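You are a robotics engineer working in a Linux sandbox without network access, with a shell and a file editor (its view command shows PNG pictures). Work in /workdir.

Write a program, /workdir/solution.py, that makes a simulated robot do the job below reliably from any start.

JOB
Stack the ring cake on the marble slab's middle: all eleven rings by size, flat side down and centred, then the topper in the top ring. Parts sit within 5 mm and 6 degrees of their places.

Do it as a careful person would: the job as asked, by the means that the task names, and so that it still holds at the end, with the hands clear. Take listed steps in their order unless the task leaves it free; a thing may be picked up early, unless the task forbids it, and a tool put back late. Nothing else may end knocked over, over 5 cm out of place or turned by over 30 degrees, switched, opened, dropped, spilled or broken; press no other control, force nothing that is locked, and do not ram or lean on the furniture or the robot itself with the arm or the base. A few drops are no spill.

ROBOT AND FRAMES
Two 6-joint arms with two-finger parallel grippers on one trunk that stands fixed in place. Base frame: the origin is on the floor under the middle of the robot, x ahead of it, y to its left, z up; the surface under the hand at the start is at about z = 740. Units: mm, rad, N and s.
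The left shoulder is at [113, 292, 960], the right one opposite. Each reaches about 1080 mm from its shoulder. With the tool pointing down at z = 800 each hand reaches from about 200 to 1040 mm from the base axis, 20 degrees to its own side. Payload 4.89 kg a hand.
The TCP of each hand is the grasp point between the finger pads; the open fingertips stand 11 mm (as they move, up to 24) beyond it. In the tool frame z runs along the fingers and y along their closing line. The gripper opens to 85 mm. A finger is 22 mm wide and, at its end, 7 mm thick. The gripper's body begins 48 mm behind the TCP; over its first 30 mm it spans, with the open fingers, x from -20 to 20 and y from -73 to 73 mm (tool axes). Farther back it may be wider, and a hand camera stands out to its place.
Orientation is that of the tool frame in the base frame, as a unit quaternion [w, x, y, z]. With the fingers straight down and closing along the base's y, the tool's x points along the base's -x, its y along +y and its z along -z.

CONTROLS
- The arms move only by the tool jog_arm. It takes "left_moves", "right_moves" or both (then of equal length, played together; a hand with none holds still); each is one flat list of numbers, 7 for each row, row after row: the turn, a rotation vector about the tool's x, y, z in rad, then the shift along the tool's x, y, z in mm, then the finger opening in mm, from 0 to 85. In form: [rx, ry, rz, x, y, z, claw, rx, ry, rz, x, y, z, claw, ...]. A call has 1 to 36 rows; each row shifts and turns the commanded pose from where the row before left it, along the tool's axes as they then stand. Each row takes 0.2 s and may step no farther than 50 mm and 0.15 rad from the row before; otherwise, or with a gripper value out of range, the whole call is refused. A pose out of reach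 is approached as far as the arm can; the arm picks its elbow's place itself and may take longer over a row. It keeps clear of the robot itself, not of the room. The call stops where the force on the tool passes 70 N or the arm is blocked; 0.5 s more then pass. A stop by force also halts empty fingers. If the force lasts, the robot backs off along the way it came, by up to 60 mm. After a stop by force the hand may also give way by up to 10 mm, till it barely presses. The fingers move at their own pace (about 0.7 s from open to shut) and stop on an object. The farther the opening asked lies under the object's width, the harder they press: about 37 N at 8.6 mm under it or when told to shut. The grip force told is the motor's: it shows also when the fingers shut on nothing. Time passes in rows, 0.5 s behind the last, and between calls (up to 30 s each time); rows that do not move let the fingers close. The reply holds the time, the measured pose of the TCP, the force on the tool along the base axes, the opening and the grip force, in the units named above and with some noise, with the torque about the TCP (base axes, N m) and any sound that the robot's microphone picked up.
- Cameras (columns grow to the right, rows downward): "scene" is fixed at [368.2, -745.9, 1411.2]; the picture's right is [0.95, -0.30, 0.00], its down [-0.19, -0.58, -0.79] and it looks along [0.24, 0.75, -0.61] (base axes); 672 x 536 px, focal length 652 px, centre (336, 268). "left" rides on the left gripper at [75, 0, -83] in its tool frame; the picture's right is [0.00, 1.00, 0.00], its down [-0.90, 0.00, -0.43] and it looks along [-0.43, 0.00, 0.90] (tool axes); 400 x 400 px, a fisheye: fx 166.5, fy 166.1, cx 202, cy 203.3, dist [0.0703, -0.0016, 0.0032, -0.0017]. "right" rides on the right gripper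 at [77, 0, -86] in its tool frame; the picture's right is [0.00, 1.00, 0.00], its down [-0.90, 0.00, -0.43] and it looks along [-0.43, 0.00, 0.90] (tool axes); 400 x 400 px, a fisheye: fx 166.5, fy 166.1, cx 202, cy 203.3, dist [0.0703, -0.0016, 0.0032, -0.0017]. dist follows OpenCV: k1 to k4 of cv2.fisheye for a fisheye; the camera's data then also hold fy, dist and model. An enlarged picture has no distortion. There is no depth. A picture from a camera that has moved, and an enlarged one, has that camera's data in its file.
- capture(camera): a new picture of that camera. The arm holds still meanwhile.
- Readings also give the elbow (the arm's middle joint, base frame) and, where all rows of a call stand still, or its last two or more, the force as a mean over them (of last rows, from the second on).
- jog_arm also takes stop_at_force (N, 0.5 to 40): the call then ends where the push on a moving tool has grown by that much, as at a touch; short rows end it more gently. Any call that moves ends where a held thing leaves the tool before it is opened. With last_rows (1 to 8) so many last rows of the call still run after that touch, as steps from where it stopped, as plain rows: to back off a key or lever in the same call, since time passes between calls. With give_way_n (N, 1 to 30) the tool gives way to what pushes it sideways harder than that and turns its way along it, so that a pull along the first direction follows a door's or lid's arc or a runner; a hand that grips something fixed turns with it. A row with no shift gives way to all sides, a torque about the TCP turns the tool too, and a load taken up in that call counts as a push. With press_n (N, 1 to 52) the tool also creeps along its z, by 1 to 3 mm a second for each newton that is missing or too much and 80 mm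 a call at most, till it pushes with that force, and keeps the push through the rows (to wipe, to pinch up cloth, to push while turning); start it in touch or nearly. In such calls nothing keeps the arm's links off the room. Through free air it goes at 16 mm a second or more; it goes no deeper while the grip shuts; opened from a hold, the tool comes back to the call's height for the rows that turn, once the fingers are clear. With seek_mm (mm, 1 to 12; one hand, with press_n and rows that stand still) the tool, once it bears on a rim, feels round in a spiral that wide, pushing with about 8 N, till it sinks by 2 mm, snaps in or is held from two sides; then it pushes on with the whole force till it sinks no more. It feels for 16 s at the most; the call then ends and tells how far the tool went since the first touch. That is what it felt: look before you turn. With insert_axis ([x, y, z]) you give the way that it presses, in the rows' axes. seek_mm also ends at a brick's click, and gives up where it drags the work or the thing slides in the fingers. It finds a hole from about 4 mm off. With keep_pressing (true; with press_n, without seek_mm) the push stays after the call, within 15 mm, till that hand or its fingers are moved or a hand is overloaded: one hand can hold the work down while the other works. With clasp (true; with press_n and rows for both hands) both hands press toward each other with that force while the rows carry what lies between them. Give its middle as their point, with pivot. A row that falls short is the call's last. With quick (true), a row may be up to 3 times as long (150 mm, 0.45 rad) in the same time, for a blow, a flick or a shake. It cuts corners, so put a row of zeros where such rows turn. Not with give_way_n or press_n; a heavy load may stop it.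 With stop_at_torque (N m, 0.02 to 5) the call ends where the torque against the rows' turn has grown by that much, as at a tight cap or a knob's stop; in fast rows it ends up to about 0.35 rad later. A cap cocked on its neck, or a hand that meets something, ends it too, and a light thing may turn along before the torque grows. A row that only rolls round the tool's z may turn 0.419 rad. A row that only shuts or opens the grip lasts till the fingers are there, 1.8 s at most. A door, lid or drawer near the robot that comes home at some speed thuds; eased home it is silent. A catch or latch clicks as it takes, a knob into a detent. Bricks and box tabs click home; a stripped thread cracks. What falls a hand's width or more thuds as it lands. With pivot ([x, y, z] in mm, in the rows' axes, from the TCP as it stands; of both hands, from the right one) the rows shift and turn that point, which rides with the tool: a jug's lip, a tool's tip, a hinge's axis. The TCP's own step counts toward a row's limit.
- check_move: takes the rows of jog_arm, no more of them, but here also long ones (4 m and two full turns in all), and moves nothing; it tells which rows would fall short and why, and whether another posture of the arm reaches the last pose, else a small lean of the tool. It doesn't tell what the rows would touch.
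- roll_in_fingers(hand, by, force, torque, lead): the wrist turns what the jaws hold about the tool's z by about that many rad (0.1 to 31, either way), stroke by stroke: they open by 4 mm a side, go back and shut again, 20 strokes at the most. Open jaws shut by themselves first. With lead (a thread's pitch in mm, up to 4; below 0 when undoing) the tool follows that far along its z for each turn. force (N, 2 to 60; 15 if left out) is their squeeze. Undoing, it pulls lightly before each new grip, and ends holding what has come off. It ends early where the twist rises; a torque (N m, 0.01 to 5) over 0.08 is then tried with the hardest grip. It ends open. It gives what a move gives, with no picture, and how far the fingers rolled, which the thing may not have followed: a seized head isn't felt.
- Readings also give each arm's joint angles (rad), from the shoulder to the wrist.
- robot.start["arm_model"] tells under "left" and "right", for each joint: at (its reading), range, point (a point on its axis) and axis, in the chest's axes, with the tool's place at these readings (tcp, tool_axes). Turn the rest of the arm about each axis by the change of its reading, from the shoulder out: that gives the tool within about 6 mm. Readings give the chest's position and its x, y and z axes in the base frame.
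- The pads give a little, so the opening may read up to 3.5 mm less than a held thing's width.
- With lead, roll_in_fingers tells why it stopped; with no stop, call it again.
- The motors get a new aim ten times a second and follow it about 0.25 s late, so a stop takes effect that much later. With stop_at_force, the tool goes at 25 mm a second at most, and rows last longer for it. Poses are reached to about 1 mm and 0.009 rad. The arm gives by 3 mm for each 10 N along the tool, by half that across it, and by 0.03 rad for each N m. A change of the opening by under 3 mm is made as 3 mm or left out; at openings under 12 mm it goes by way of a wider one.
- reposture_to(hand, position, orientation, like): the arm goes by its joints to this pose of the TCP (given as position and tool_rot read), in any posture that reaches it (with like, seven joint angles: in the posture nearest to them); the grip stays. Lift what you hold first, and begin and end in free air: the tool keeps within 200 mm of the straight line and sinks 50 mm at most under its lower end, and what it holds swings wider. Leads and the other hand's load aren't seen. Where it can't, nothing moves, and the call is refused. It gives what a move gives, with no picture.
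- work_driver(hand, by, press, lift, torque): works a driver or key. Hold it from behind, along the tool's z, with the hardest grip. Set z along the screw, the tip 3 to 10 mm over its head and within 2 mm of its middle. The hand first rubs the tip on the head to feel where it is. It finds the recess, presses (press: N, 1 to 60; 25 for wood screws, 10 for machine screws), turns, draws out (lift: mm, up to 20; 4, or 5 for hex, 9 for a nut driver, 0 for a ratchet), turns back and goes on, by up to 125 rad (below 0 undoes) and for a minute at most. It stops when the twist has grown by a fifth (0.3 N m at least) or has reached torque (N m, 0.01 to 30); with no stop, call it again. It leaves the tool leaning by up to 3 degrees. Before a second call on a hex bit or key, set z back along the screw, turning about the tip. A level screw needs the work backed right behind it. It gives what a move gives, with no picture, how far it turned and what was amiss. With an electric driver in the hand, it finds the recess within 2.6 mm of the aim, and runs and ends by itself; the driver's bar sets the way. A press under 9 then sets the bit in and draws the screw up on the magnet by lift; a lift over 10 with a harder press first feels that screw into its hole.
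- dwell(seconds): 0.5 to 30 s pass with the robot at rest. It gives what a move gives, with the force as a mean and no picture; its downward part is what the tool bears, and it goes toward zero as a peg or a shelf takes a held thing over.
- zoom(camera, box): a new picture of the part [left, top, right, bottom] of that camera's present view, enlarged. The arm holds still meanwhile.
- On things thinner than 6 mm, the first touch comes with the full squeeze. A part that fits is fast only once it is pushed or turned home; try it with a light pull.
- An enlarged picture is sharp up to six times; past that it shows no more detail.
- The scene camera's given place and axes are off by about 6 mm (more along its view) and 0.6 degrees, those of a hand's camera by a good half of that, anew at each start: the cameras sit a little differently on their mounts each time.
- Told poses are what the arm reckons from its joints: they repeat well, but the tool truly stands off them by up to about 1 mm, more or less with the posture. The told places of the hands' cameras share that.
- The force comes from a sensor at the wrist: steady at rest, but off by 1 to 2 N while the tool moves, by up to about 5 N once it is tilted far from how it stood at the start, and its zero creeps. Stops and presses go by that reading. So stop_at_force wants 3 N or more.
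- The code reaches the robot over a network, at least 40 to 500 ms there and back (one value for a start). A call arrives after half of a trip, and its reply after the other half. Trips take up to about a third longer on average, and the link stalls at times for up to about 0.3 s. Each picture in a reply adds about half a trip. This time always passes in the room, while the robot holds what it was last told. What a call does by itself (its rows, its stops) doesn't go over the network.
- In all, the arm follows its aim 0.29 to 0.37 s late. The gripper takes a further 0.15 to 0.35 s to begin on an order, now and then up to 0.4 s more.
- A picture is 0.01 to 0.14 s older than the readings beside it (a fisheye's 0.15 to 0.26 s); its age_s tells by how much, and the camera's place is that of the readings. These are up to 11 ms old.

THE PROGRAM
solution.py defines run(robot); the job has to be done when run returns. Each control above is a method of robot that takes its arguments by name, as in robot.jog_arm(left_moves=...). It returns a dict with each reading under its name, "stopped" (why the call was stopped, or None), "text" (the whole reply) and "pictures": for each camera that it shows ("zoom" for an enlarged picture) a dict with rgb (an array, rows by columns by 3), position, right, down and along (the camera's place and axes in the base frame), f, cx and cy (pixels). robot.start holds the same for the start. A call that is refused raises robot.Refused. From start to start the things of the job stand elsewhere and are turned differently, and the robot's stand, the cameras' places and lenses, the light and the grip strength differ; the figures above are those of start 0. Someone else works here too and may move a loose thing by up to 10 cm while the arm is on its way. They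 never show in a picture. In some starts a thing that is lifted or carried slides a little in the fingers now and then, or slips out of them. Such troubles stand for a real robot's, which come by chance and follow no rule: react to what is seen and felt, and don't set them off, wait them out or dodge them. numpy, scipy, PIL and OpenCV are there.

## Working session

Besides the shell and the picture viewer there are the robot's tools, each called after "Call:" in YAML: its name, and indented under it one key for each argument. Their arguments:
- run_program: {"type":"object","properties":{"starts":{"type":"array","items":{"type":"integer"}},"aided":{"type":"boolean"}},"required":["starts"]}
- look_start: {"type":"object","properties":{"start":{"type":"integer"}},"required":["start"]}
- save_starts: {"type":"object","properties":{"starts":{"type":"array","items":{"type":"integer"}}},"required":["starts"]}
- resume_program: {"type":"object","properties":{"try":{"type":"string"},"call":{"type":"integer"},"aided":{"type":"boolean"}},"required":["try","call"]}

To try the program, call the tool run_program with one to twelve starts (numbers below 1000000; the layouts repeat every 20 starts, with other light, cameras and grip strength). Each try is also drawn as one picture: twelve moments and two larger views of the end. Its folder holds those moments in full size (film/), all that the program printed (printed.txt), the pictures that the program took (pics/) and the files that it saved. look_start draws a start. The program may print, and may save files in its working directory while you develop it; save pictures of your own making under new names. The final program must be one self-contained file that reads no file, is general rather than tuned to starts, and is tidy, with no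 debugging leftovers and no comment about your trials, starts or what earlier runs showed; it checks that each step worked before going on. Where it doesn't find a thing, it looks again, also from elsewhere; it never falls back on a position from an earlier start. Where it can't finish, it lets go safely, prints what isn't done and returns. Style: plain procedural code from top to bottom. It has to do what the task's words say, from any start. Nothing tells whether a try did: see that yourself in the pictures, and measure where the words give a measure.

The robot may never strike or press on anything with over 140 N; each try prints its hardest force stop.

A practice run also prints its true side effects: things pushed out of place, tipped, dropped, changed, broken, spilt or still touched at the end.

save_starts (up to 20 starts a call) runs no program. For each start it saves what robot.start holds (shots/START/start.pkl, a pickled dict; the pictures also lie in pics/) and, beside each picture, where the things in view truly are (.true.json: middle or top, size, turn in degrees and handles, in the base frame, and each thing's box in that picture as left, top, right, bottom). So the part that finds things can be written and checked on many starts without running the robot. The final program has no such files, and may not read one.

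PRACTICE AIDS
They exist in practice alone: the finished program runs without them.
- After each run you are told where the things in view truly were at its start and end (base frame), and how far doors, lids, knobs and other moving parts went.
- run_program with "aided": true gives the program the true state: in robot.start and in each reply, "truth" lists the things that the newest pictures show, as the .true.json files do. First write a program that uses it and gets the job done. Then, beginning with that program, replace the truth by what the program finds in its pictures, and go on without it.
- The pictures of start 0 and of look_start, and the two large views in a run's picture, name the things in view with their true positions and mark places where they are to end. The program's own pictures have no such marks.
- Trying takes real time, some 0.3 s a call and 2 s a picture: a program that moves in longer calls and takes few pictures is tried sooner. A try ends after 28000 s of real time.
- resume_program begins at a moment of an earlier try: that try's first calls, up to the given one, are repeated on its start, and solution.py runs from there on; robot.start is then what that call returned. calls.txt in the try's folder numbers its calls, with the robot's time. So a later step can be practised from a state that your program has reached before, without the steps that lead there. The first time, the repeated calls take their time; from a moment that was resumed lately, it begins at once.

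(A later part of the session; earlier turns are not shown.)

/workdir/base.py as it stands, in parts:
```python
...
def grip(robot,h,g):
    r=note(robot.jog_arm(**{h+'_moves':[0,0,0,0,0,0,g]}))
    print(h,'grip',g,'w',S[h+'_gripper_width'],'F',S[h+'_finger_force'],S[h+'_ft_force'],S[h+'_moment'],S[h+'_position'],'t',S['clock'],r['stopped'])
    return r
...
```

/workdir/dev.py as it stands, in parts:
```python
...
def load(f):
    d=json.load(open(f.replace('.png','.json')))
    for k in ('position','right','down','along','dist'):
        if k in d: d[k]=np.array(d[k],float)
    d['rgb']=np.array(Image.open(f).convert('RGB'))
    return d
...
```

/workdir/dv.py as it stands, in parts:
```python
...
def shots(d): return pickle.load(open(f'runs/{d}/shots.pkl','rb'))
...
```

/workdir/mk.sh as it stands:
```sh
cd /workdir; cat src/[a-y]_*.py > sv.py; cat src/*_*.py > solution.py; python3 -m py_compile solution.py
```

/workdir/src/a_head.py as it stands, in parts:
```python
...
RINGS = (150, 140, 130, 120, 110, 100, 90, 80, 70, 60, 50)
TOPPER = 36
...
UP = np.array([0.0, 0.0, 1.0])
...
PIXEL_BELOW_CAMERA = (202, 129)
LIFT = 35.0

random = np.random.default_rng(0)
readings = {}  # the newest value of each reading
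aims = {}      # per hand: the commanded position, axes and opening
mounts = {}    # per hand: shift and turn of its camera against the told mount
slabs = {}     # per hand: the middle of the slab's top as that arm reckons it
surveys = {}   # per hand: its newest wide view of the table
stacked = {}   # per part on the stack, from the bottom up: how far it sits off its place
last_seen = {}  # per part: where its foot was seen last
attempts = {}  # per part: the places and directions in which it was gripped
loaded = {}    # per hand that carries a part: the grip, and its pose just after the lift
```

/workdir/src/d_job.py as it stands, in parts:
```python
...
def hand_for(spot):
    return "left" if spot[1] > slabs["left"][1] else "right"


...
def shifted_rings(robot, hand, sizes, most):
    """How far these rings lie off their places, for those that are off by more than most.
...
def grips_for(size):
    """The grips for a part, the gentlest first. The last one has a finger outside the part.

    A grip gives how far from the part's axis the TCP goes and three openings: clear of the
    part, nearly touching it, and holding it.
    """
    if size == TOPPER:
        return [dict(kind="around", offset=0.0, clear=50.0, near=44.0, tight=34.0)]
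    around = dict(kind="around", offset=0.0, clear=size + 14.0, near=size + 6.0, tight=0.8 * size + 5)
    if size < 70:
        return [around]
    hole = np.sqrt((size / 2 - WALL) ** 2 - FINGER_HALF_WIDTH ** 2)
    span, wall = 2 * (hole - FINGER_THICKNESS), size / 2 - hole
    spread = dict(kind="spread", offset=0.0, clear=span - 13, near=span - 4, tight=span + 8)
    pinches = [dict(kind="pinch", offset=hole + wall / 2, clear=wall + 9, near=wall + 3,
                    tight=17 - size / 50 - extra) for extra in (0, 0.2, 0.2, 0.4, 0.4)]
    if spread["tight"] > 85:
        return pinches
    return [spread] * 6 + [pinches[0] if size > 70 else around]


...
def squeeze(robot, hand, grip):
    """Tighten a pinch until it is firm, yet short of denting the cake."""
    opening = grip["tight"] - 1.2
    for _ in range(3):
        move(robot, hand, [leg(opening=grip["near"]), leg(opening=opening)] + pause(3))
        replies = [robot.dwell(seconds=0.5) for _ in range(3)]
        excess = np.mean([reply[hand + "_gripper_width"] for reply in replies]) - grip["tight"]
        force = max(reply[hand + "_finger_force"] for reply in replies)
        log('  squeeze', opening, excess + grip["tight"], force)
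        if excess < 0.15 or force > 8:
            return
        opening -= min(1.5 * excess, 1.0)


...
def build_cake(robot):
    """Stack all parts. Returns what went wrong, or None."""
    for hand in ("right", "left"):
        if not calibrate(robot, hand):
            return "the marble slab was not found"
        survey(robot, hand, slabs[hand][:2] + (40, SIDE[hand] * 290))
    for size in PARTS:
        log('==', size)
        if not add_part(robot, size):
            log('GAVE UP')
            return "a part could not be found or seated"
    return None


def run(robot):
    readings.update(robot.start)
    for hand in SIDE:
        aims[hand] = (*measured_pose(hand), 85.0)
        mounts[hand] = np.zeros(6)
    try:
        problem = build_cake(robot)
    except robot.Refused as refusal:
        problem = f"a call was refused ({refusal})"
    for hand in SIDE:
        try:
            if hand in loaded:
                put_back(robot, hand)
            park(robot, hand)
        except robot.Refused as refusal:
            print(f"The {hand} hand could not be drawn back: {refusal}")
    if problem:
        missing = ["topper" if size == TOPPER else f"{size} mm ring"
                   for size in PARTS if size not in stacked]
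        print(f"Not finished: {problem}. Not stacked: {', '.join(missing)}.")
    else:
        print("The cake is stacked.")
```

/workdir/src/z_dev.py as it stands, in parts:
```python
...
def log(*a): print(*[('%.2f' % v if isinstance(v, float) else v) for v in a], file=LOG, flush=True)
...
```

```bash
cd /workdir && ls runs | grep ^035; cat runs/035_start*/log.txt | cut -c1-220; grep -h "^1[23]0" runs/03[0-2]_*/log.txt | cut -c1-140 | head -40
```

```text
035_start2
130 distance 825.92
up None [array([-0.3,  0. , -0. ]), array([-0. , -0.5,  0.4])] [[0.019, 0.632, 0.0, 1.674, 2.208, 1.468, 0.838], [0.614, 0.731, 0.0, 1.735, 2.894, 1.48, -0.194]]
left floor True [ 0.2  0.1 -0. ]
right floor True [ 0.1 -0.5 -0.9]
  k 4 None l in 0.1 z -0.3 w30.4/0.2 r in 0.0 z -0.3 w30.1/0.0
  k 5 None l in 0.3 z -0.5 w30.4/0.0 r in 0.0 z -0.1 w30.1/0.1
  k 6 None l in 0.4 z -1.0 w30.4/0.1 r in 0.2 z -0.7 w30.1/0.1
  k 6.50 None l in 0.6 z -0.8 w30.4/0.0 r in 0.2 z -0.7 w30.1/0.2
  k 7 None l in 0.4 z -0.6 w30.4/0.0 r in -0.0 z -0.5 w30.1/0.1
  k 7.50 None l in 0.3 z -0.5 w30.4/0.1 r in -0.1 z -0.6 w30.1/0.1
  k 8 None l in 1.1 z -0.3 w30.4/0.1 r in 0.2 z 0.9 w30.1/0.1
  k 8.50 None l in 0.6 z -0.7 w30.4/0.0 r in 0.0 z -0.1 w30.1/0.0
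  k 9 None l in 1.1 z -0.7 w30.4/0.1 r in 0.7 z 0.4 w30.1/0.2
  k 10 None l in 1.5 z -0.6 w30.4/0.1 r in 1.1 z -0.4 w30.1/0.5
  k 11 None l in 1.4 z -0.7 w30.4/0.5 r in 0.9 z 0.0 w30.1/0.1
  k 12 None l in 2.2 z -0.5 w30.4/0.1 r in 1.6 z -0.4 w30.1/0.2
  k 14 None l in 3.7 z -1.1 w30.4/0.1 r in 3.6 z -0.4 w30.1/0.4
  lift None l in 2.7 z -0.9 w30.4/0.2 r in 2.0 z -0.9 w30.1/0.7 [-1. -1. -3.] 3 [130.0, 130.0, 16.0]
  about None l in -0.4 z -0.4 w30.4/0.1 r in -0.2 z -0.4 w30.1/0.2 [ -4.  -1. -35.] 0 [130.0, 130.0, 16.0]
  high None l in -0.1 z -0.2 w30.4/0.0 r in -0.2 z 0.4 w30.1/0.1 [ -4.  -1. -35.] 0 [130.0, 130.0, 16.0]
  after [-4. -1.  7.]
150 distance 1005.61
up None [array([-0.7,  0.2, -0. ]), array([0.5, 1.8, 0.1])] [[-0.166, 0.848, 0.0, 1.258, 2.0, 1.485, 0.656], [0.66, 1.047, 0.0, 1.066, 2.545, 1.503, -0.152]]
left floor True [-0.6  0.6  0.4]
right floor True [ 0.6  1.5 -0.9]
  k 4 None l in -0.2 z -0.8 w30.4/0.1 r in 0.2 z 0.4 w30.1/0.1
  k 5 None l in -0.1 z -0.8 w30.4/0.1 r in -0.0 z 0.3 w30.1/0.1
  k 6 None l in 0.2 z -0.7 w30.4/0.0 r in 0.4 z -0.3 w30.1/0.1
  k 6.50 None l in 0.5 z -0.6 w30.4/0.1 r in 0.3 z -0.2 w30.1/0.1
  k 7 None l in 0.1 z -0.8 w30.4/0.2 r in 0.6 z -0.5 w30.1/0.1
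  k 7.50 None l in -0.1 z -0.5 w30.4/0.0 r in 0.3 z -0.6 w30.1/0.1
  k 8 None l in 0.2 z -0.5 w30.4/0.2 r in 0.5 z -0.2 w30.1/0.1
  k 8.50 None l in 0.3 z -0.6 w30.4/0.0 r in 0.1 z 0.1 w30.1/0.0
  k 9 None l in 0.1 z -0.3 w30.4/0.0 r in 0.3 z 0.1 w30.1/0.0
  k 10 None l in 0.9 z -0.2 w30.4/0.1 r in 0.9 z 0.0 w30.1/0.0
  k 11 None l in 0.8 z -0.4 w30.4/0.1 r in 1.2 z 0.0 w30.1/0.0
  k 12 None l in 1.3 z -0.8 w30.4/0.0 r in 1.3 z -0.1 w30.1/0.1
  k 14 None l in 2.5 z -0.7 w30.4/0.2 r in 3.1 z -0.1 w30.1/0.1
  k 16 None l in 3.6 z -0.6 w30.4/0.0 r in 4.7 z -0.2 w30.1/0.3
  lift None l in 3.6 z -1.3 w30.4/0.1 r in 4.3 z -0.7 w30.1/0.3 [ 1.  0. -1.] 4 [150.0, 150.0, 16.0]
  about None l in 2.5 z -0.8 w30.4/0.0 r in 2.8 z -0.5 w30.1/0.3 [ 1. -1. -8.] 22 [150.0, 150.0, 16.0]
  high None l in -0.6 z -0.4 w30.4/0.0 r in 0.2 z -0.4 w30.1/0.1 [  7. -13. -35.] 0 [150.0, 150.0, 16.0]
  after [  6. -13.   7.]
140 distance 1048.34
up None [array([-1.4, -0.5, -2.1]), array([-0.7, -0. , -0. ])] [[0.7, 1.169, 0.0, 0.815, 2.417, 1.506, -0.145], [-0.23, 0.853, 0.0, 1.246, 1.981, 1.492, 0.618]]
left floor True [-1.4  0.  -0.4]
right floor True [-0.3 -0.3 -0.8]
  k 4 None l in 0.6 z -0.1 w30.4/0.0 r in -0.5 z -0.1 w30.1/0.0
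  k 5 None l in 0.5 z 0.0 w30.4/0.0 r in -0.3 z 0.4 w30.1/0.0
  k 6 None l in 0.2 z 0.2 w30.4/0.0 r in -0.2 z 0.0 w30.1/0.0
  k 6.50 None l in 0.1 z 0.2 w30.4/0.1 r in -0.4 z -0.1 w30.1/0.1
  k 7 None l in 0.1 z -0.1 w30.4/0.1 r in -0.2 z -0.1 w30.1/0.1
  k 7.50 None l in 0.4 z -0.2 w30.4/0.0 r in -0.0 z 0.2 w30.1/0.1
  k 8 None l in 0.1 z 0.3 w30.4/0.1 r in -0.3 z 0.0 w30.1/0.0
  k 8.50 None l in 0.5 z -0.2 w30.4/0.1 r in -0.0 z 0.0 w30.1/0.2
  k 9 None l in 0.3 z -0.3 w30.4/0.1 r in -0.2 z 0.3 w30.1/0.1
  k 10 None l in 0.7 z 0.2 w30.4/0.0 r in 0.0 z -0.1 w30.1/0.1
  k 11 None l in 1.0 z -0.1 w30.4/0.0 r in 0.8 z 0.4 w30.1/0.1
  k 12 None l in 1.4 z 0.1 w30.4/0.5 r in 1.2 z 0.5 w30.1/0.1
  k 14 None l in 2.5 z -0.1 w30.4/0.4 r in 2.2 z 0.9 w30.1/0.1
  k 16 None l in 3.2 z -0.3 w30.4/0.2 r in 3.5 z 1.5 w30.1/0.1
  lift None l in 2.5 z -0.7 w30.4/0.1 r in 1.8 z -0.6 w30.1/0.1 [ 0.  2. -8.] 23 [140.0, 140.0, 16.0]
  about None l in 0.2 z -0.1 w30.4/0.1 r in -0.3 z 0.0 w30.1/0.0 [-46.  50. -23.] 10 [140.0, 140.0, 16.0]
  high None l in -0.3 z -0.1 w30.4/0.1 r in -0.4 z 0.4 w30.1/0.0 [-46.  50. -23.] 10 [140.0, 140.0, 16.0]
  after [-46.  50.  20.]
120 g0 71.2 cmd -2 ph 0 fl 743.5 1.5s: -2.4/0 -2.4/0 up -2.1/0 -2.1/0 tilt 0 dz 0 LOST moved 1 dent 0.2
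120 g0 71.2 cmd +1 ph 11 fl 743.7 1.4s: +0.7/0 +0.7/0 up +1.3/0 +1.3/0 tilt 0 dz 0 LOST moved 0 dent 0.1
120 g0 71.2 cmd +3 ph 10 fl 743.5 1.7s: +3.2/0 +3.2/0 up +3.2/0 +3.2/0 tilt 0 dz 0 LOST moved 1 dent 0.1
120 g0 71.2 cmd +6 ph 6 fl 743.6 1.7s: +6.3/0 +6.3/0 up +6.3/0 +6.3/0 tilt 1 dz 38 moved 1 dent 0.1
130 g0 81.5 cmd -2 ph 9 fl 744.0 1.4s: -2.8/0 -2.8/0 up -2.5/0 -2.5/0 tilt 0 dz 0 LOST moved 1 dent 0.0
130 g0 81.5 cmd +1 ph 5 fl 744.0 1.4s: +1.6/0 +1.6/0 up +1.6/0 +1.6/0 tilt 0 dz 0 LOST moved 0 dent 0.0
130 g0 81.5 cmd +3 ph 9 fl 744.2 1.3s: +2.8/0 +2.8/0 up +2.8/0 +2.8/0 tilt 0 dz 0 LOST moved 1 dent 0.0
130 g0 81.5 cmd +4 ph 2 fl 744.2 1.6s: +3.7/0 +3.7/0 up +3.7/0 +3.7/0 tilt 0 dz 0 LOST moved 1 dent 0.0
120 cmd +2 ph 5 fl 743.5: w+2.0/0 tilt 0 [ 0  0 35] LOST moved 0 dent 0.0
120 cmd +5 ph 11 fl 743.6: w+6.0/0 tilt 0 [0 0 0] | w+6.0/0 tilt 0 [0 0 0] moved 0 dent 0.1
120 cmd +8 ph 4 fl 743.4: w+8.5/0 tilt 0 [ 0 -1 -1] | w+8.5/0 tilt 0 [ 0 -1  0] moved 1 dent 0.1
120 cmd +12 ph 2 fl 743.4: w+11.3/0 tilt 0 [-1  0 34] LOST moved 1 dent 0.1
130 cmd +2 ph 5 fl 744.0: w+2.2/0 tilt 0 [ 1  0 35] LOST moved 1 dent 0.0
130 cmd +4 ph 6 fl 744.3: w+3.7/0 tilt 0 [ 0  1 35] LOST moved 1 dent 0.1
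130 cmd +4 ph 11 fl 744.1: w+3.7/0 tilt 0 [ 0  1 35] LOST moved 1 dent 0.0
130 cmd +4 ph 11 fl 743.9: w+3.7/0 tilt 0 [ 0  0 35] LOST moved 0 dent 0.0
120 cmd +2 ph 9 fl 744.5: w+1.9/0 tilt 0 [ 0 -1 36] LOST moved 1 dent 0.1
120 cmd +5 ph 5 fl 744.3: w+5.2/0 tilt 0 [ 0 -1 35] LOST moved 1 dent 0.2
120 cmd +8 ph 2 fl 744.4: w+8.8/0 tilt 1 [ 0  1 -1] | w+8.8/0 tilt 1 [ 0  0 -1] moved 1 dent 0.1
120 cmd +12 ph 8 fl 744.5: w+10.0/0 tilt 0 [ 0  0 36] LOST moved 0 dent 0.1
130 cmd +2 ph 3 fl 744.2: w+1.8/0 tilt 0 [ 0  0 35] LOST moved 0 dent 0.0
130 cmd +4 ph 0 fl 744.1: w+3.6/0 tilt 0 [ 0  0 35] LOST moved 0 dent 0.0
130 cmd +4 ph 5 fl 744.2: w+3.6/0 tilt 0 [-1  0 35] LOST moved 1 dent 0.0
130 cmd +4 ph 4 fl 744.0: w+3.6/0 tilt 0 [ 0  0 35] LOST moved 0 dent 0.0
120 cmd +4 ph 0 fl 743.5: w+4.1/0 tilt 0 [-1  0 35] LOST moved 1 dent 0.1
120 cmd +8 ph 11 fl 743.6: w+8.5/0 tilt 0 [ 0 -1  2] | w+8.5/0 tilt 0 [ 0 -1  2] moved 1 dent 0.1
120 cmd +8 ph 2 fl 743.4: w+7.5/0 tilt 0 [-1 -1 34] LOST moved 1 dent 0.1
120 cmd +12 ph 1 fl 743.6: w+11.3/0 tilt 0 [-1  1 35] LOST moved 1 dent 0.1
130 cmd +4 ph 4 fl 744.3: w+3.7/0 tilt 0 [ 1  1 35] LOST moved 1 dent 0.1
130 cmd +4 ph 9 fl 744.2: w+3.7/0 tilt 0 [ 0  1 35] LOST moved 1 dent 0.1
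130 cmd +4 ph 1 fl 744.1: w+3.7/0 tilt 0 [ 1 -1 35] LOST moved 1 dent 0.0
130 cmd +4 ph 7 fl 744.1: w+3.7/0 tilt 0 [ 0 -1 35] LOST moved 1 dent 0.0
120 cmd +4 ph 0 fl 744.3: w+4.0/0 tilt 0 [ 1  0 35] LOST moved 1 dent 0.0
120 cmd +8 ph 3 fl 744.6: w+8.8/0 tilt 0 [ 0 -1  4] | w+8.8/0 tilt 0 [ 1 -1  4] moved 0 dent 0.0
120 cmd +8 ph 9 fl 744.5: w+8.8/0 tilt 0 [0 0 3] | w+8.8/0 tilt 0 [0 0 3] moved 0 dent 0.1
120 cmd +12 ph 4 fl 744.4: w+12.3/0 tilt 0 [ 1  0 35] LOST moved 1 dent 0.0
130 cmd +4 ph 6 fl 744.0: w+3.6/0 tilt 0 [ 2 -1 35] LOST moved 2 dent 0.0
130 cmd +4 ph 10 fl 743.9: w+3.6/0 tilt 0 [ 0 -1 35] LOST moved 1 dent 0.1
130 cmd +4 ph 1 fl 744.0: w+3.6/0 tilt 0 [ 0  1 35] LOST moved 1 dent 0.1
130 cmd +4 ph 5 fl 744.2: w+3.6/0 tilt 0 [ 0  0 35] LOST moved 0 dent 0.0
```

```bash
cd /workdir && grep -l "roll_in_fingers" *.py src*/*.py; cat > solution.py <<'EOF'
import numpy as np
H='right'
def run(robot):
    def s(r): return 'z%.1f w%.1f/%.1f f%s%s'%(r[H+'_position'][2],r[H+'_gripper_width'],r[H+'_finger_force'],r[H+'_ft_force'],'!' if r['stopped'] else '')
    print(s(robot.start))
    r=robot.roll_in_fingers(hand=H,by=-0.1,force=5,lead=-1)
    print(r['text'])
    for i in range(6):
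        print(s(robot.dwell(seconds=0.5)))
    p=robot.capture(camera=H)
    print([(x['centre'],x['tilt'],x['size']) for x in p['truth'] if x['name']=='cake ring' and 135<max(x['size'])<146])
EOF
```

```text
(no output)
```

Call:
resume_program:
  try: "068_start124"
  call: 61
  aided: true

```text
start 124: the program ran to its end; ended at 140 s after 8 calls; force stops 0; side effects: cake ring1 broken; cake ring9 broken; picture: runs/086_start124/film.png
truly, at the start (base frame, mm): marble cake slab middle [549.0, 81.0, 749.0], turned -100.0 degrees; cake ring middle [700.0, 439.0, 752.0], turned 90.0 degrees; cake ring middle [698.0, -271.0, 752.0], turned 130.0 degrees; cake ring middle [576.0, 309.0, 752.0], turned 170.0 degrees; cake ring middle [568.0, -131.0, 752.0], turned -150.0 degrees; cake ring middle [714.0, -121.0, 752.0], turned -110.0 degrees; cake ring middle [723.0, 289.0, 752.0], turned -70.0 degrees; cake ring middle [563.0, -305.0, 752.0], turned -30.0 degrees; cake ring middle [552.0, 495.0, 752.0], turned -11.0 degrees; cake ring middle [700.0, 439.0, 752.0], turned 50.0 degrees; cake ring middle [698.0, -271.0, 752.0], turned 90.0 degrees; cake ring middle [576.0, 309.0, 752.0], turned 130.0 degrees; chocolate topper middle [513.0, -221.0, 765.0], turned 90.0 degrees; grey baking sheet middle [642.0, 379.0, 744.0], turned -90.0 degrees; black baking sheet middle [638.0, -205.0, 744.0], turned -90.0 degrees
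truly, at the end (base frame, mm): marble cake slab middle [549.0, 81.0, 749.0], turned -100.0 degrees; cake ring middle [548.0, 80.0, 766.0], turned 91.0 degrees; cake ring middle [702.0, -275.0, 752.0], turned 136.0 degrees; cake ring middle [576.0, 309.0, 752.0], turned 170.0 degrees; cake ring middle [568.0, -131.0, 752.0], turned -150.0 degrees; cake ring middle [714.0, -121.0, 752.0], turned -110.0 degrees; cake ring middle [723.0, 289.0, 752.0], turned -70.0 degrees; cake ring middle [563.0, -305.0, 752.0], turned -30.0 degrees; cake ring middle [552.0, 495.0, 752.0], turned -11.0 degrees; cake ring middle [700.0, 439.0, 752.0], turned 50.0 degrees; cake ring middle [711.0, -263.0, 752.0], turned 95.0 degrees; cake ring middle [576.0, 309.0, 752.0], turned 130.0 degrees; chocolate topper middle [513.0, -221.0, 765.0], turned 90.0 degrees; black baking sheet middle [638.0, -205.0, 744.0], turned -90.0 degrees; grey baking sheet middle [642.0, 379.0, 744.0], turned -90.0 degrees; ring cake leaflet middle [930.0, 80.0, 873.0], turned -89.0 degrees
z768.3 w20.0/0.1 f[-0.1, -0.2, 0.4]
clock: 132.2
left_position: [449.4, 379.8, 999.7]
left_tool_rot: [0.002, 0.0, 1.0, 0.001]
left_ft_force: [-0.1, -0.5, 0.4]
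left_mean force: [0.11, -0.28, 0.38]
left_moment: [0.09, -0.02, 0.01]
left_gripper_width: 85.3
left_finger_force: 0.1
left_joint angles: [-0.246, -0.244, 0.0, 2.155, 1.915, 1.573, -0.246]
left_elbow: [-38.0, 388.0, 1372.1]
right_position: [745.2, -230.9, 768.8]
right_tool_rot: [0.002, 0.378, 0.926, -0.001]
right_ft_force: [-0.1, -0.1, 0.4]
right_mean force: [-0.05, 0.0, 0.64]
right_moment: [0.02, -0.02, 0.0]
right_gripper_width: 16.7
right_finger_force: 0.1
right_joint angles: [0.08, 0.777, 0.0, 1.496, 2.274, 1.574, 0.855]
right_elbow: [356.0, -389.0, 1263.1]
chest position: [-0.1, 0.0, 960.0]
chest axes: [[1.0, 0.0, 0.0], [0.0, 1.0, 0.0], [0.0, 0.0, 1.0]]
fingers rolled: -0.105
strokes: 1
z768.8 w16.7/0.0 f[-0.1, 0.1, 0.4]
z768.8 w16.7/0.0 f[0.0, 0.0, 0.4]
z768.8 w16.7/0.1 f[0.4, 0.1, 0.2]
z768.8 w16.7/0.1 f[0.1, -0.1, 0.4]
z768.8 w16.7/0.0 f[0.2, 0.1, 0.2]
z768.8 w16.7/0.1 f[0.2, 0.2, 0.6]
[([702.0, -275.0, 752.0], 0, [140.0, 140.0, 16.0])]
```

```bash
cd /workdir && for r in runs/07[0-9]_* runs/08[0-3]_*; do echo "## $r: $(head -c 420 $r/printed.txt | tr '\n' '|' | cut -c1-330) $(grep -o 'cycle 1[345]0 [0-9.]*' $r/log.txt 2>/dev/null | sort -u | awk '{printf "%s@%s ",$2,$3}')"; done | tail -32
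```

```text
## runs/070_start124: | 13.8: 14.9/3.5 14.3/5.1 14.3/0.9 BOOM [24.  14.3 14.3 14.3 14.3] [1.5 1.5 0.6 0.5 1. ]| 
## runs/071_start124: | 12.6: 13.5/7.2 13.9/4.9 13.5/7.5 13.9/4.8 14.5/14.0 BOOM [13.5 12.7 14.9 13.2 17.3] [ 7.8 40.7  7.   6.4  1.8]| 
## runs/072_start124: | 12.6 (19.2/1.5): 13.5/5.5 13.5/6.1 13.4/3.5 BOOM [12.7 14.  13.2 13.2 13.2] [40.1  5.8  3.5  2.3  2.3]| 
## runs/073_start124: centre [-3.16502421e-02 -6.15988898e+01  2.75265854e-01]|| up: 14.0/6.5 14.0/5.8 14.0/6.1 14.0/6.7 14.3/4.3 14.0/6.5 14.0/4.5 14.0/7.0 14.0/5.8 13.8/6.8 18.1/1.0 BOOM 13.2 [14.  22.7 13.5] [7.6 0.1 1.9]| 
## runs/074_start124: centre [-3.16502421e-02 -6.15988898e+01  2.75265854e-01]|| ph22: 14.0/6.0 13.5/7.2 14.0/5.8 14.0/5.7 14.2/4.5 14.0/5.2 14.2/3.2 BOOM 13.2 [12.4 14.3 14. ] [40.2  3.6  2.9]| 
## runs/075_start124: 0 None [([698.0, -270.0, 752.0], [140.0, 140.0, 16.0], 0), ([698.0, -271.0, 752.0], [60.0, 60.0, 16.0], 0)]|1 None [([698.0, -270.0, 752.0], [140.0, 140.0, 16.0], 0), ([698.0, -271.0, 752.0], [60.0, 60.0, 16.0], 0)]|2 None [([698.0, -270.0, 752.0], [140.0, 140.0, 16.0], 0), ([699.0, -270.0, 752.0], [60.0, 60.0, 16.0], 0)]|3 None 
## runs/076_start124: | 12.2: 13.8/6.9 13.5/7.7 13.3/8.3 13.5/5.7 13.2/7.8 13.2/8.0 13.2/7.8 13.2/7.5 13.5/5.0 13.5/6.7 13.2/7.5 13.5/5.5 13.5/6.6 13.2/7.8 13.5/6.2 13.5/6.5 13.5/6.1 13.3/4.6 13.5/5.2 13.2/7.3 | 12.0: 13.2/7.0 13.2/7.5 13.2/7.5 12.7/12.6 BOOM [13.2 13.5 11.9] [ 6.1  6.7 18.5]| 
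## runs/077_start124: 20.2: 20.8/0.0 20.8/0.1 | 13.0: 12.7/0.1 12.7/0.0 | 20.2: 20.8/0.1 20.8/0.0 | 13.0: 12.7/0.2 12.7/0.2 | 20.2: 20.8/0.1 20.8/0.0 | 13.0: 12.7/0.0 12.7/0.0 | 20.2: 20.8/0.0 20.8/0.0 | 13.0: 12.7/0.0 12.7/0.0 | 20.2: 20.8/0.0 20.8/0.1 | 13.0: 12.7/0.1 12.7/0.0|30.0: 29.7/0.1 29.7/0.1 | 13.0: 12.7/0.1 12.7/0.0 | 40.0: 39.7/0.0 39.7/ 
## runs/077_start125: 20.2: 20.0/0.1 20.0/0.1 | 13.0: 12.8/0.0 12.8/0.1 | 20.2: 20.0/0.1 20.0/0.0 | 13.0: 12.8/0.0 12.8/0.0 | 20.2: 20.0/0.0 20.0/0.1 | 13.0: 12.8/0.1 12.8/0.1 | 20.2: 20.0/0.0 20.0/0.1 | 13.0: 12.8/0.0 12.8/0.0 | 20.2: 20.0/0.0 20.0/0.1 | 13.0: 12.8/0.0 12.8/0.0|30.0: 30.1/0.0 30.1/0.0 | 13.0: 12.8/0.0 12.8/0.0 | 40.0: 40.0/0.2 40.0/ 
## runs/078_start124: 1 14.0/6.9 14.0/6.5 14.0/7.1 | 14.9/14.3 14.0/6.2 14.0/5.3 | 14.9/13.4 14.0/6.6 14.0/7.0 | 14.9/14.3 14.0/5.8 14.0/5.6 | 14.9/13.4 14.0/6.0 14.0/6.3 | 14.9/13.3 14.0/6.3 14.0/6.3|2 14.0/6.2 14.0/5.6 14.0/5.9 | 14.0/5.5 14.0/5.7 14.0/5.6 | 14.0/5.8 14.0/5.7 14.0/6.2 | 14.0/7.1 14.0/6.3 14.0/7.1 | 14.3/11.5 14.0/6.3 14.0/6.2 | 14. 
## runs/079_start125: 14.8 1 16.4/3.6 16.0/3.2 15.7/2.1 | 16.4/3.9 16.0/2.1 15.7/2.4 | 16.4/3.8 16.0/2.5 15.7/2.0 | 16.4/4.0 16.0/2.8 15.7/2.4|14.8 2 16.4/3.7 15.7/2.8 15.7/2.3 | 16.0/3.6 15.7/2.1 15.7/1.8 | 16.4/3.5 15.7/2.1 15.7/2.0 | 16.0/3.5 15.7/2.6 15.7/1.9|14.4 1 16.4/5.1 15.7/3.8 15.1/2.3 | 16.4/4.8 15.7/3.6 15.1/2.2 | 16.4/4.2 15.7/3.0 15.7/ 
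## runs/080_start124: same 15.9/1.3!4 13.5/2.0 13.2/1.0 13.2/1.3 | 16.7/1.7!4 13.5/1.5 13.5/1.3 13.2/1.6 | 22.4/0.8!4 13.2/2.4 13.2/2.3 13.2/1.9 | 22.7/0.1!4 22.7/0.1 13.5/3.9 13.2/2.7 | 22.7/0.1!4 13.5/1.9 13.5/0.8 13.5/1.0 | 13.2/2.8 13.2/1.7 13.2/2.5 13.2/1.7 | 22.7/0.0!4 14.0/4.3 13.2/2.7 13.2/1.8 | 15.7/1.5!4 13.5/2.1 13.5/1.3 13.5/0.9 | 13.2/3. 
## runs/081_start103: 30.3 32.0 | 150: 13.6/6.9 13.6/7.4 13.7/5.1 13.6/6.8 13.7/5.3! NOT wider 4.5| 140: 13.7/1.8! NOT wider 4.6| 130: 13.6/5.6 13.6/4.7 13.6/4.7 13.6/4.8 13.2/5.2! held wider -7.0|The cake is stacked.| 130@12.40 140@12.40 150@12.40 
## runs/081_start111: 27.4 29.8 | 150: 13.7/6.4 13.7/5.9 13.7/6.5 13.7/6.5 13.7/6.2 held wider -1.3| 140: 13.7/4.6 13.7/4.4 13.3/6.0 16.2/3.8! NOT wider 3.1| 130: 13.7/6.5 14.0/4.6 13.7/6.4 13.7/6.4 13.7/5.6 held wider -0.9|The cake is stacked.| 130@12.40 140@12.40 150@12.40 
## runs/081_start113: 32.8 31.8 | 150: 14.0/7.0 14.0/7.3 13.6/8.7 13.6/8.5 13.6/8.7 held wider -0.3| 140: 13.9/8.2 14.0/8.5 14.0/7.9 13.6/7.9 13.9/8.8 held wider -0.1| 130: 14.0/7.5 13.9/6.6 13.6/7.8 13.6/8.0 13.6/8.1 held wider -0.7|The cake is stacked.| 130@12.40 140@12.40 150@12.40 
## runs/081_start114: 25.6 27.8 | 150: 14.3/6.1 14.1/6.0 14.1/6.4 14.0/6.8 14.1/6.4 held wider -0.0| 140: 14.4/5.5 14.0/6.2 14.0/6.7 14.0/6.6 14.0/5.9 held wider -0.0| 130: 14.4/6.1 14.0/6.0 14.0/6.4 14.0/6.1 14.4/5.8 held wider -0.1|The cake is stacked.| 130@12.40 140@12.40 150@12.40 
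## runs/081_start124: 30.7 31.9 | 150: 13.5/7.5 13.5/5.4 14.0/5.4 13.5/6.3 13.4/8.1 held wider -1.5| 140: 14.0/5.5 13.5/6.6 13.5/7.6 13.5/7.1 13.5/5.6 held wider -1.2| 130: 13.5/6.5 13.5/7.1 13.5/5.3 13.5/7.4 13.5/5.5 held wider -1.1|The cake is stacked.| 130@12.40 140@12.40 150@12.40 
## runs/082_start103: 30.3 30.8 | 150: 12.8/7.7 12.8/7.0 held wider -4.7| 140: 12.8/6.2 12.8/6.7 held wider -3.4| 130: 13.2/6.2 13.2/4.9 held wider -5.6|The cake is stacked.| 130@11.80 140@11.60 150@11.40 
## runs/082_start111: 27.4 18.9 | 150: 13.0/7.2! held wider -3.5| 140: 12.5/7.0 13.0/4.9 held wider -5.8| 130: 13.3/6.7 13.3/7.2 held wider -3.2|The cake is stacked.| 130@11.80 140@11.60 150@11.40 
## runs/082_start124: 30.7 32.4 | 150: 12.7/6.8 12.7/8.1 held wider -5.8| 140: 13.2/7.2 12.7/8.2 held wider -2.7| 130: 13.2/7.4 13.2/6.8 held wider -2.6|The cake is stacked.| 130@11.80 140@11.60 150@11.40 
## runs/083_start124: 16.2: 16.5/1.9 16.5/1.2 | 15.8: 16.5/0.6 15.9/0.9 | 15.4: 15.9/1.1 15.9/0.7 | 15.0: 24.8/0.1! 15.7/1.3 | 14.6: 15.1/1.2 15.1/1.6 | 14.2: 19.7/1.2! 14.3/1.9 | 13.8: 14.3/1.1 14.3/1.7 | 13.4: 14.3/1.8 14.3/1.4 | 13.0: 22.4/1.4! 13.5/2.2 | 12.6: 13.2/2.2 13.2/1.8|15.6: 15.1/0.0 15.1/0.1 | 14.6: 15.1/0.0 15.1/0.0 | 13.6: 15.1/0.0 15 
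```

```bash
cd /workdir && cat rs.py | head -30; python3 - <<'EOF'
import pickle, numpy as np, cv2
S=pickle.load(open('runs/068_start117/shots.pkl','rb'))
print(len(S)); 
for i,s in enumerate(S[-14:]): print(len(S)-14+i,s['tag'],s['pic']['rgb'].shape)
ims=[cv2.resize(np.asarray(s['pic']['rgb']),(400,400)) for s in S[-12:]]
cv2.imwrite('/tmp/top.png',np.vstack([np.hstack(ims[i:i+4]) for i in (0,4,8)])[...,::-1])
EOF
```

```text
"""rs.py run shot-tag-index  ->  prints python that restores the program's state (dev only)"""
import pickle,sys,numpy as np
S=pickle.load(open(f'runs/{sys.argv[1]}/shots.pkl','rb'))
if len(sys.argv)<3:
    print(' '.join(f"{i}:{s['tag'].split('/')[-1][:9]}" for i,s in enumerate(S))); sys.exit()
k=int(sys.argv[2]); print("def restore(robot):\n    readings.update(robot.start)")
for h in ('left','right'):
    s=[s for s in S[:k+1] if s['hand']==h][-1]
    print(f"    mounts['{h}']=np.array({s['mount'].tolist()}); slabs['{h}']=np.array({s['slab'].tolist()})")
    print(f"    aims['{h}']=(*measured_pose('{h}'),85.0)")
s=S[k]; h=s['hand']
print(f"    aims['{h}']=(np.array({s['aim'][0].tolist()}),np.array({s['aim'][1].tolist()}),{s['aim'][2]})")
print("    stacked.update({"+','.join(f"{d}:np.array({v.tolist()})" for d,v in s['stacked'].items())+"})")
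print("""def tell(robot, tag, sizes):
    learn(robot.capture(camera='scene')); m=np.array(TRUTH['marble']['centre'])
    print(tag, '; '.join('%d %s y%d t%d'%(d,np.array(TRUTH[d]['centre'])-m,TRUTH[d]['yaw'],TRUTH[d]['tilt']) for d in sizes))""")
163
149 look_at/look_aslant (400, 400, 3)
150 look_at/shifted_rings (400, 400, 3)
151 look_at/shifted_rings (400, 400, 3)
152 look_at/inspect (400, 400, 3)
153 look_at/look_aslant (400, 400, 3)
154 look_at/look_aslant (400, 400, 3)
155 last (400, 400, 3)
156 held (400, 400, 3)
157 over (400, 400, 3)
158 look_at/view_stack (400, 400, 3)
159 look_at/look_aslant (400, 400, 3)
160 look_at/look_aslant (400, 400, 3)
161 look_at/shifted_rings (400, 400, 3)
162 look_at/shifted_rings (400, 400, 3)
```

View /tmp/top.png

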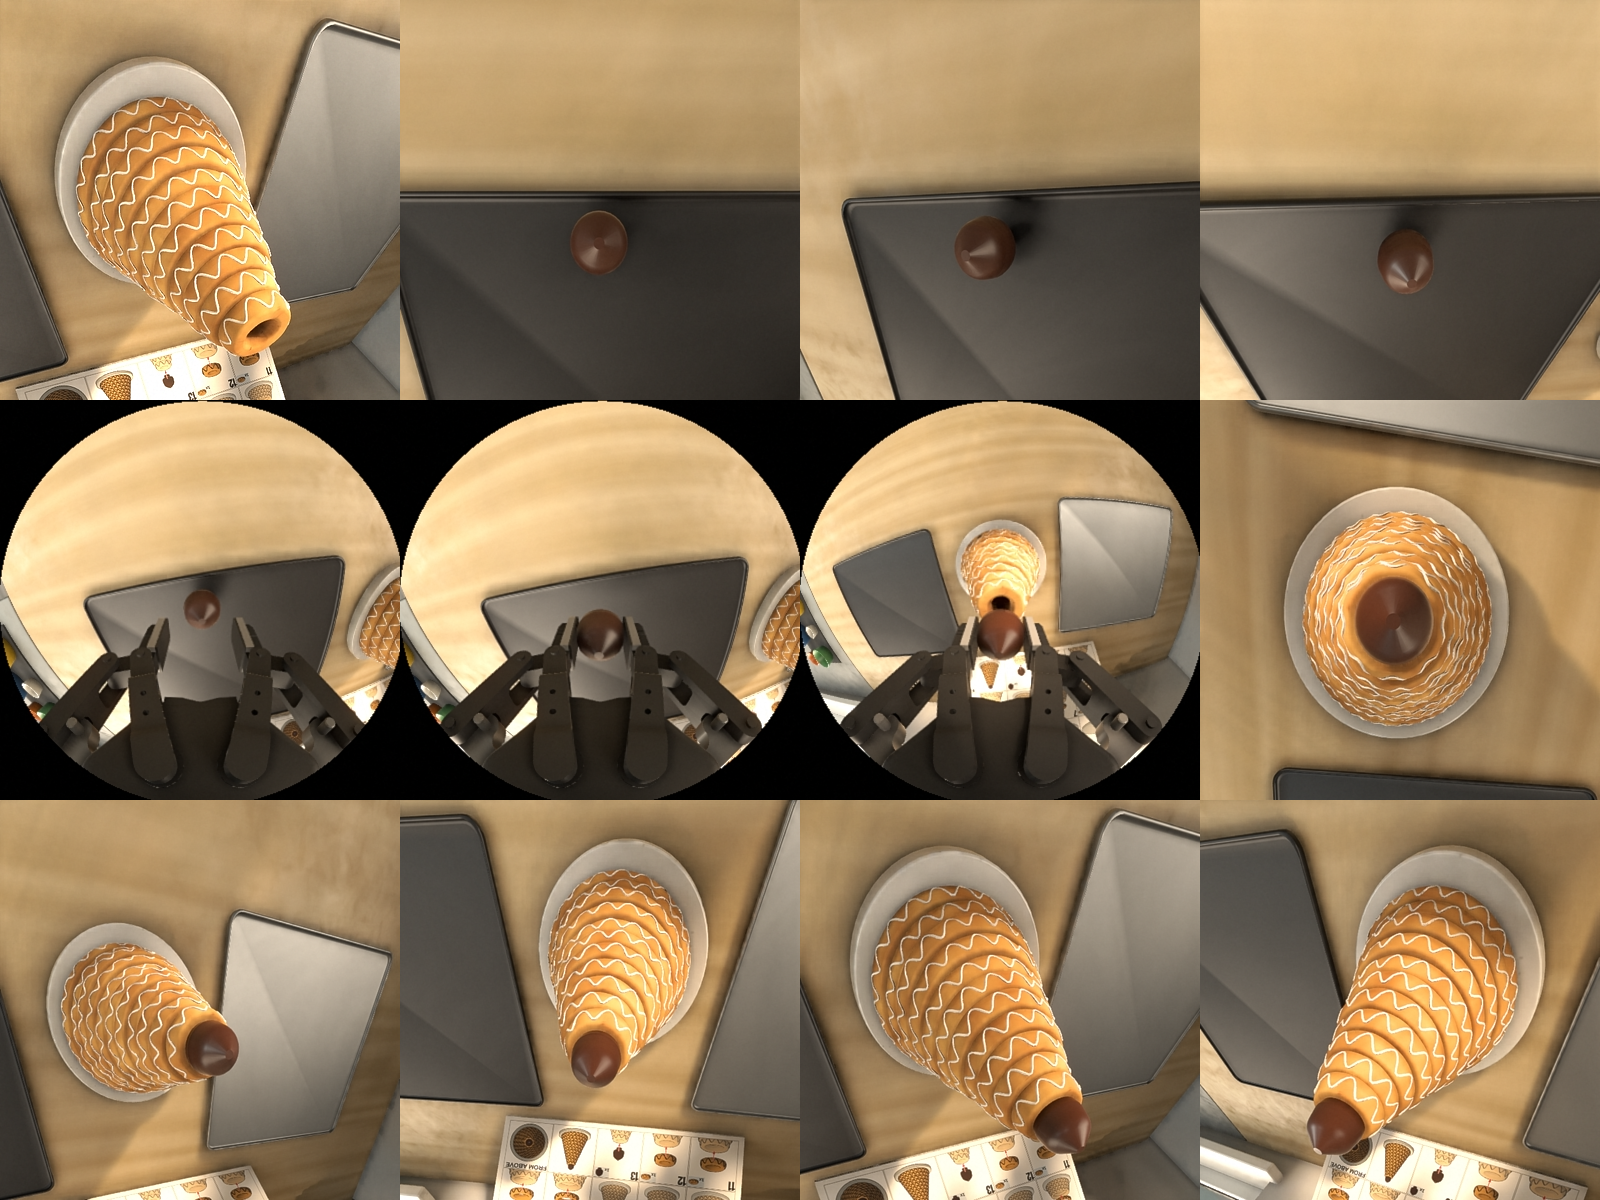

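```bash
cd /workdir && cp -r src src_old6 && python3 - <<'EOF'
p='src/d_job.py'; s=open(p).read()
s=s.replace('''    pinches = [dict(kind="pinch", offset=hole + wall / 2, clear=wall + 9, near=wall + 3,
                    tight=17 - size / 50 - extra) for extra in (0, 0.2, 0.2, 0.4, 0.4)]
''','''    pinches = [dict(kind="pinch", offset=hole + wall / 2, clear=wall + 9, near=wall + 3,
                    tight=17 - size / 50 - extra) for extra in (0, 0.2, 0.2, 0.4, 0.4)]
''')
s=s.replace('''    opening = grip["tight"] - 1.2
''','''    opening = FIRST_PINCH
''')
s=s.replace('''            log('GAVE UP')
            return "a part could not be found or seated"
    return None
''','''            log('GAVE UP')
            return "a part could not be found or seated"
    shifted = shifted_rings(robot, hand_for(last_seen[TOPPER]), RINGS, 5)
    if shifted:
        return f"the rings of {', '.join(map(str, shifted))} mm seem to sit off centre"
    return None
''')
s=s.replace('''    if problem:
        missing = ["topper" if size == TOPPER else f"{size} mm ring"
                   for size in PARTS if size not in stacked]
        print(f"Not finished: {problem}. Not stacked: {', '.join(missing)}.")
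    else:
        print("The cake is stacked.")''','''    print(f"Not finished: {problem}." if problem else "The cake is stacked.")
    for size in PARTS:
        if size not in stacked:
            print("Not stacked:", "the topper" if size == TOPPER else f"the {size} mm ring")''')
open(p,'w').write(s)
p='src/a_head.py'; s=open(p).read()
s=s.replace('LIFT = 35.0\n','LIFT = 35.0\nFIRST_PINCH = 12.4\n')
a=s.index('readings = {}')
s=s[:a]+'''readings = {}   # the newest value of each reading
aims = {}       # per hand: the commanded position, axes and opening
mounts = {}     # per hand: shift and turn of its camera against the told mount
slabs = {}      # per hand: the middle of the slab's top as that arm reckons it
surveys = {}    # per hand: its newest wide view of the table
loaded = {}     # per hand that carries a part: the grip, and its pose just after the lift
stacked = {}    # per part on the stack, from the bottom up: how far it sits off its place
last_seen = {}  # per part: where its foot was seen last
attempts = {}   # per part: the places and directions in which it was gripped

'''
open(p,'w').write(s)
EOF
sh mk.sh
```

```text
(no output)
```

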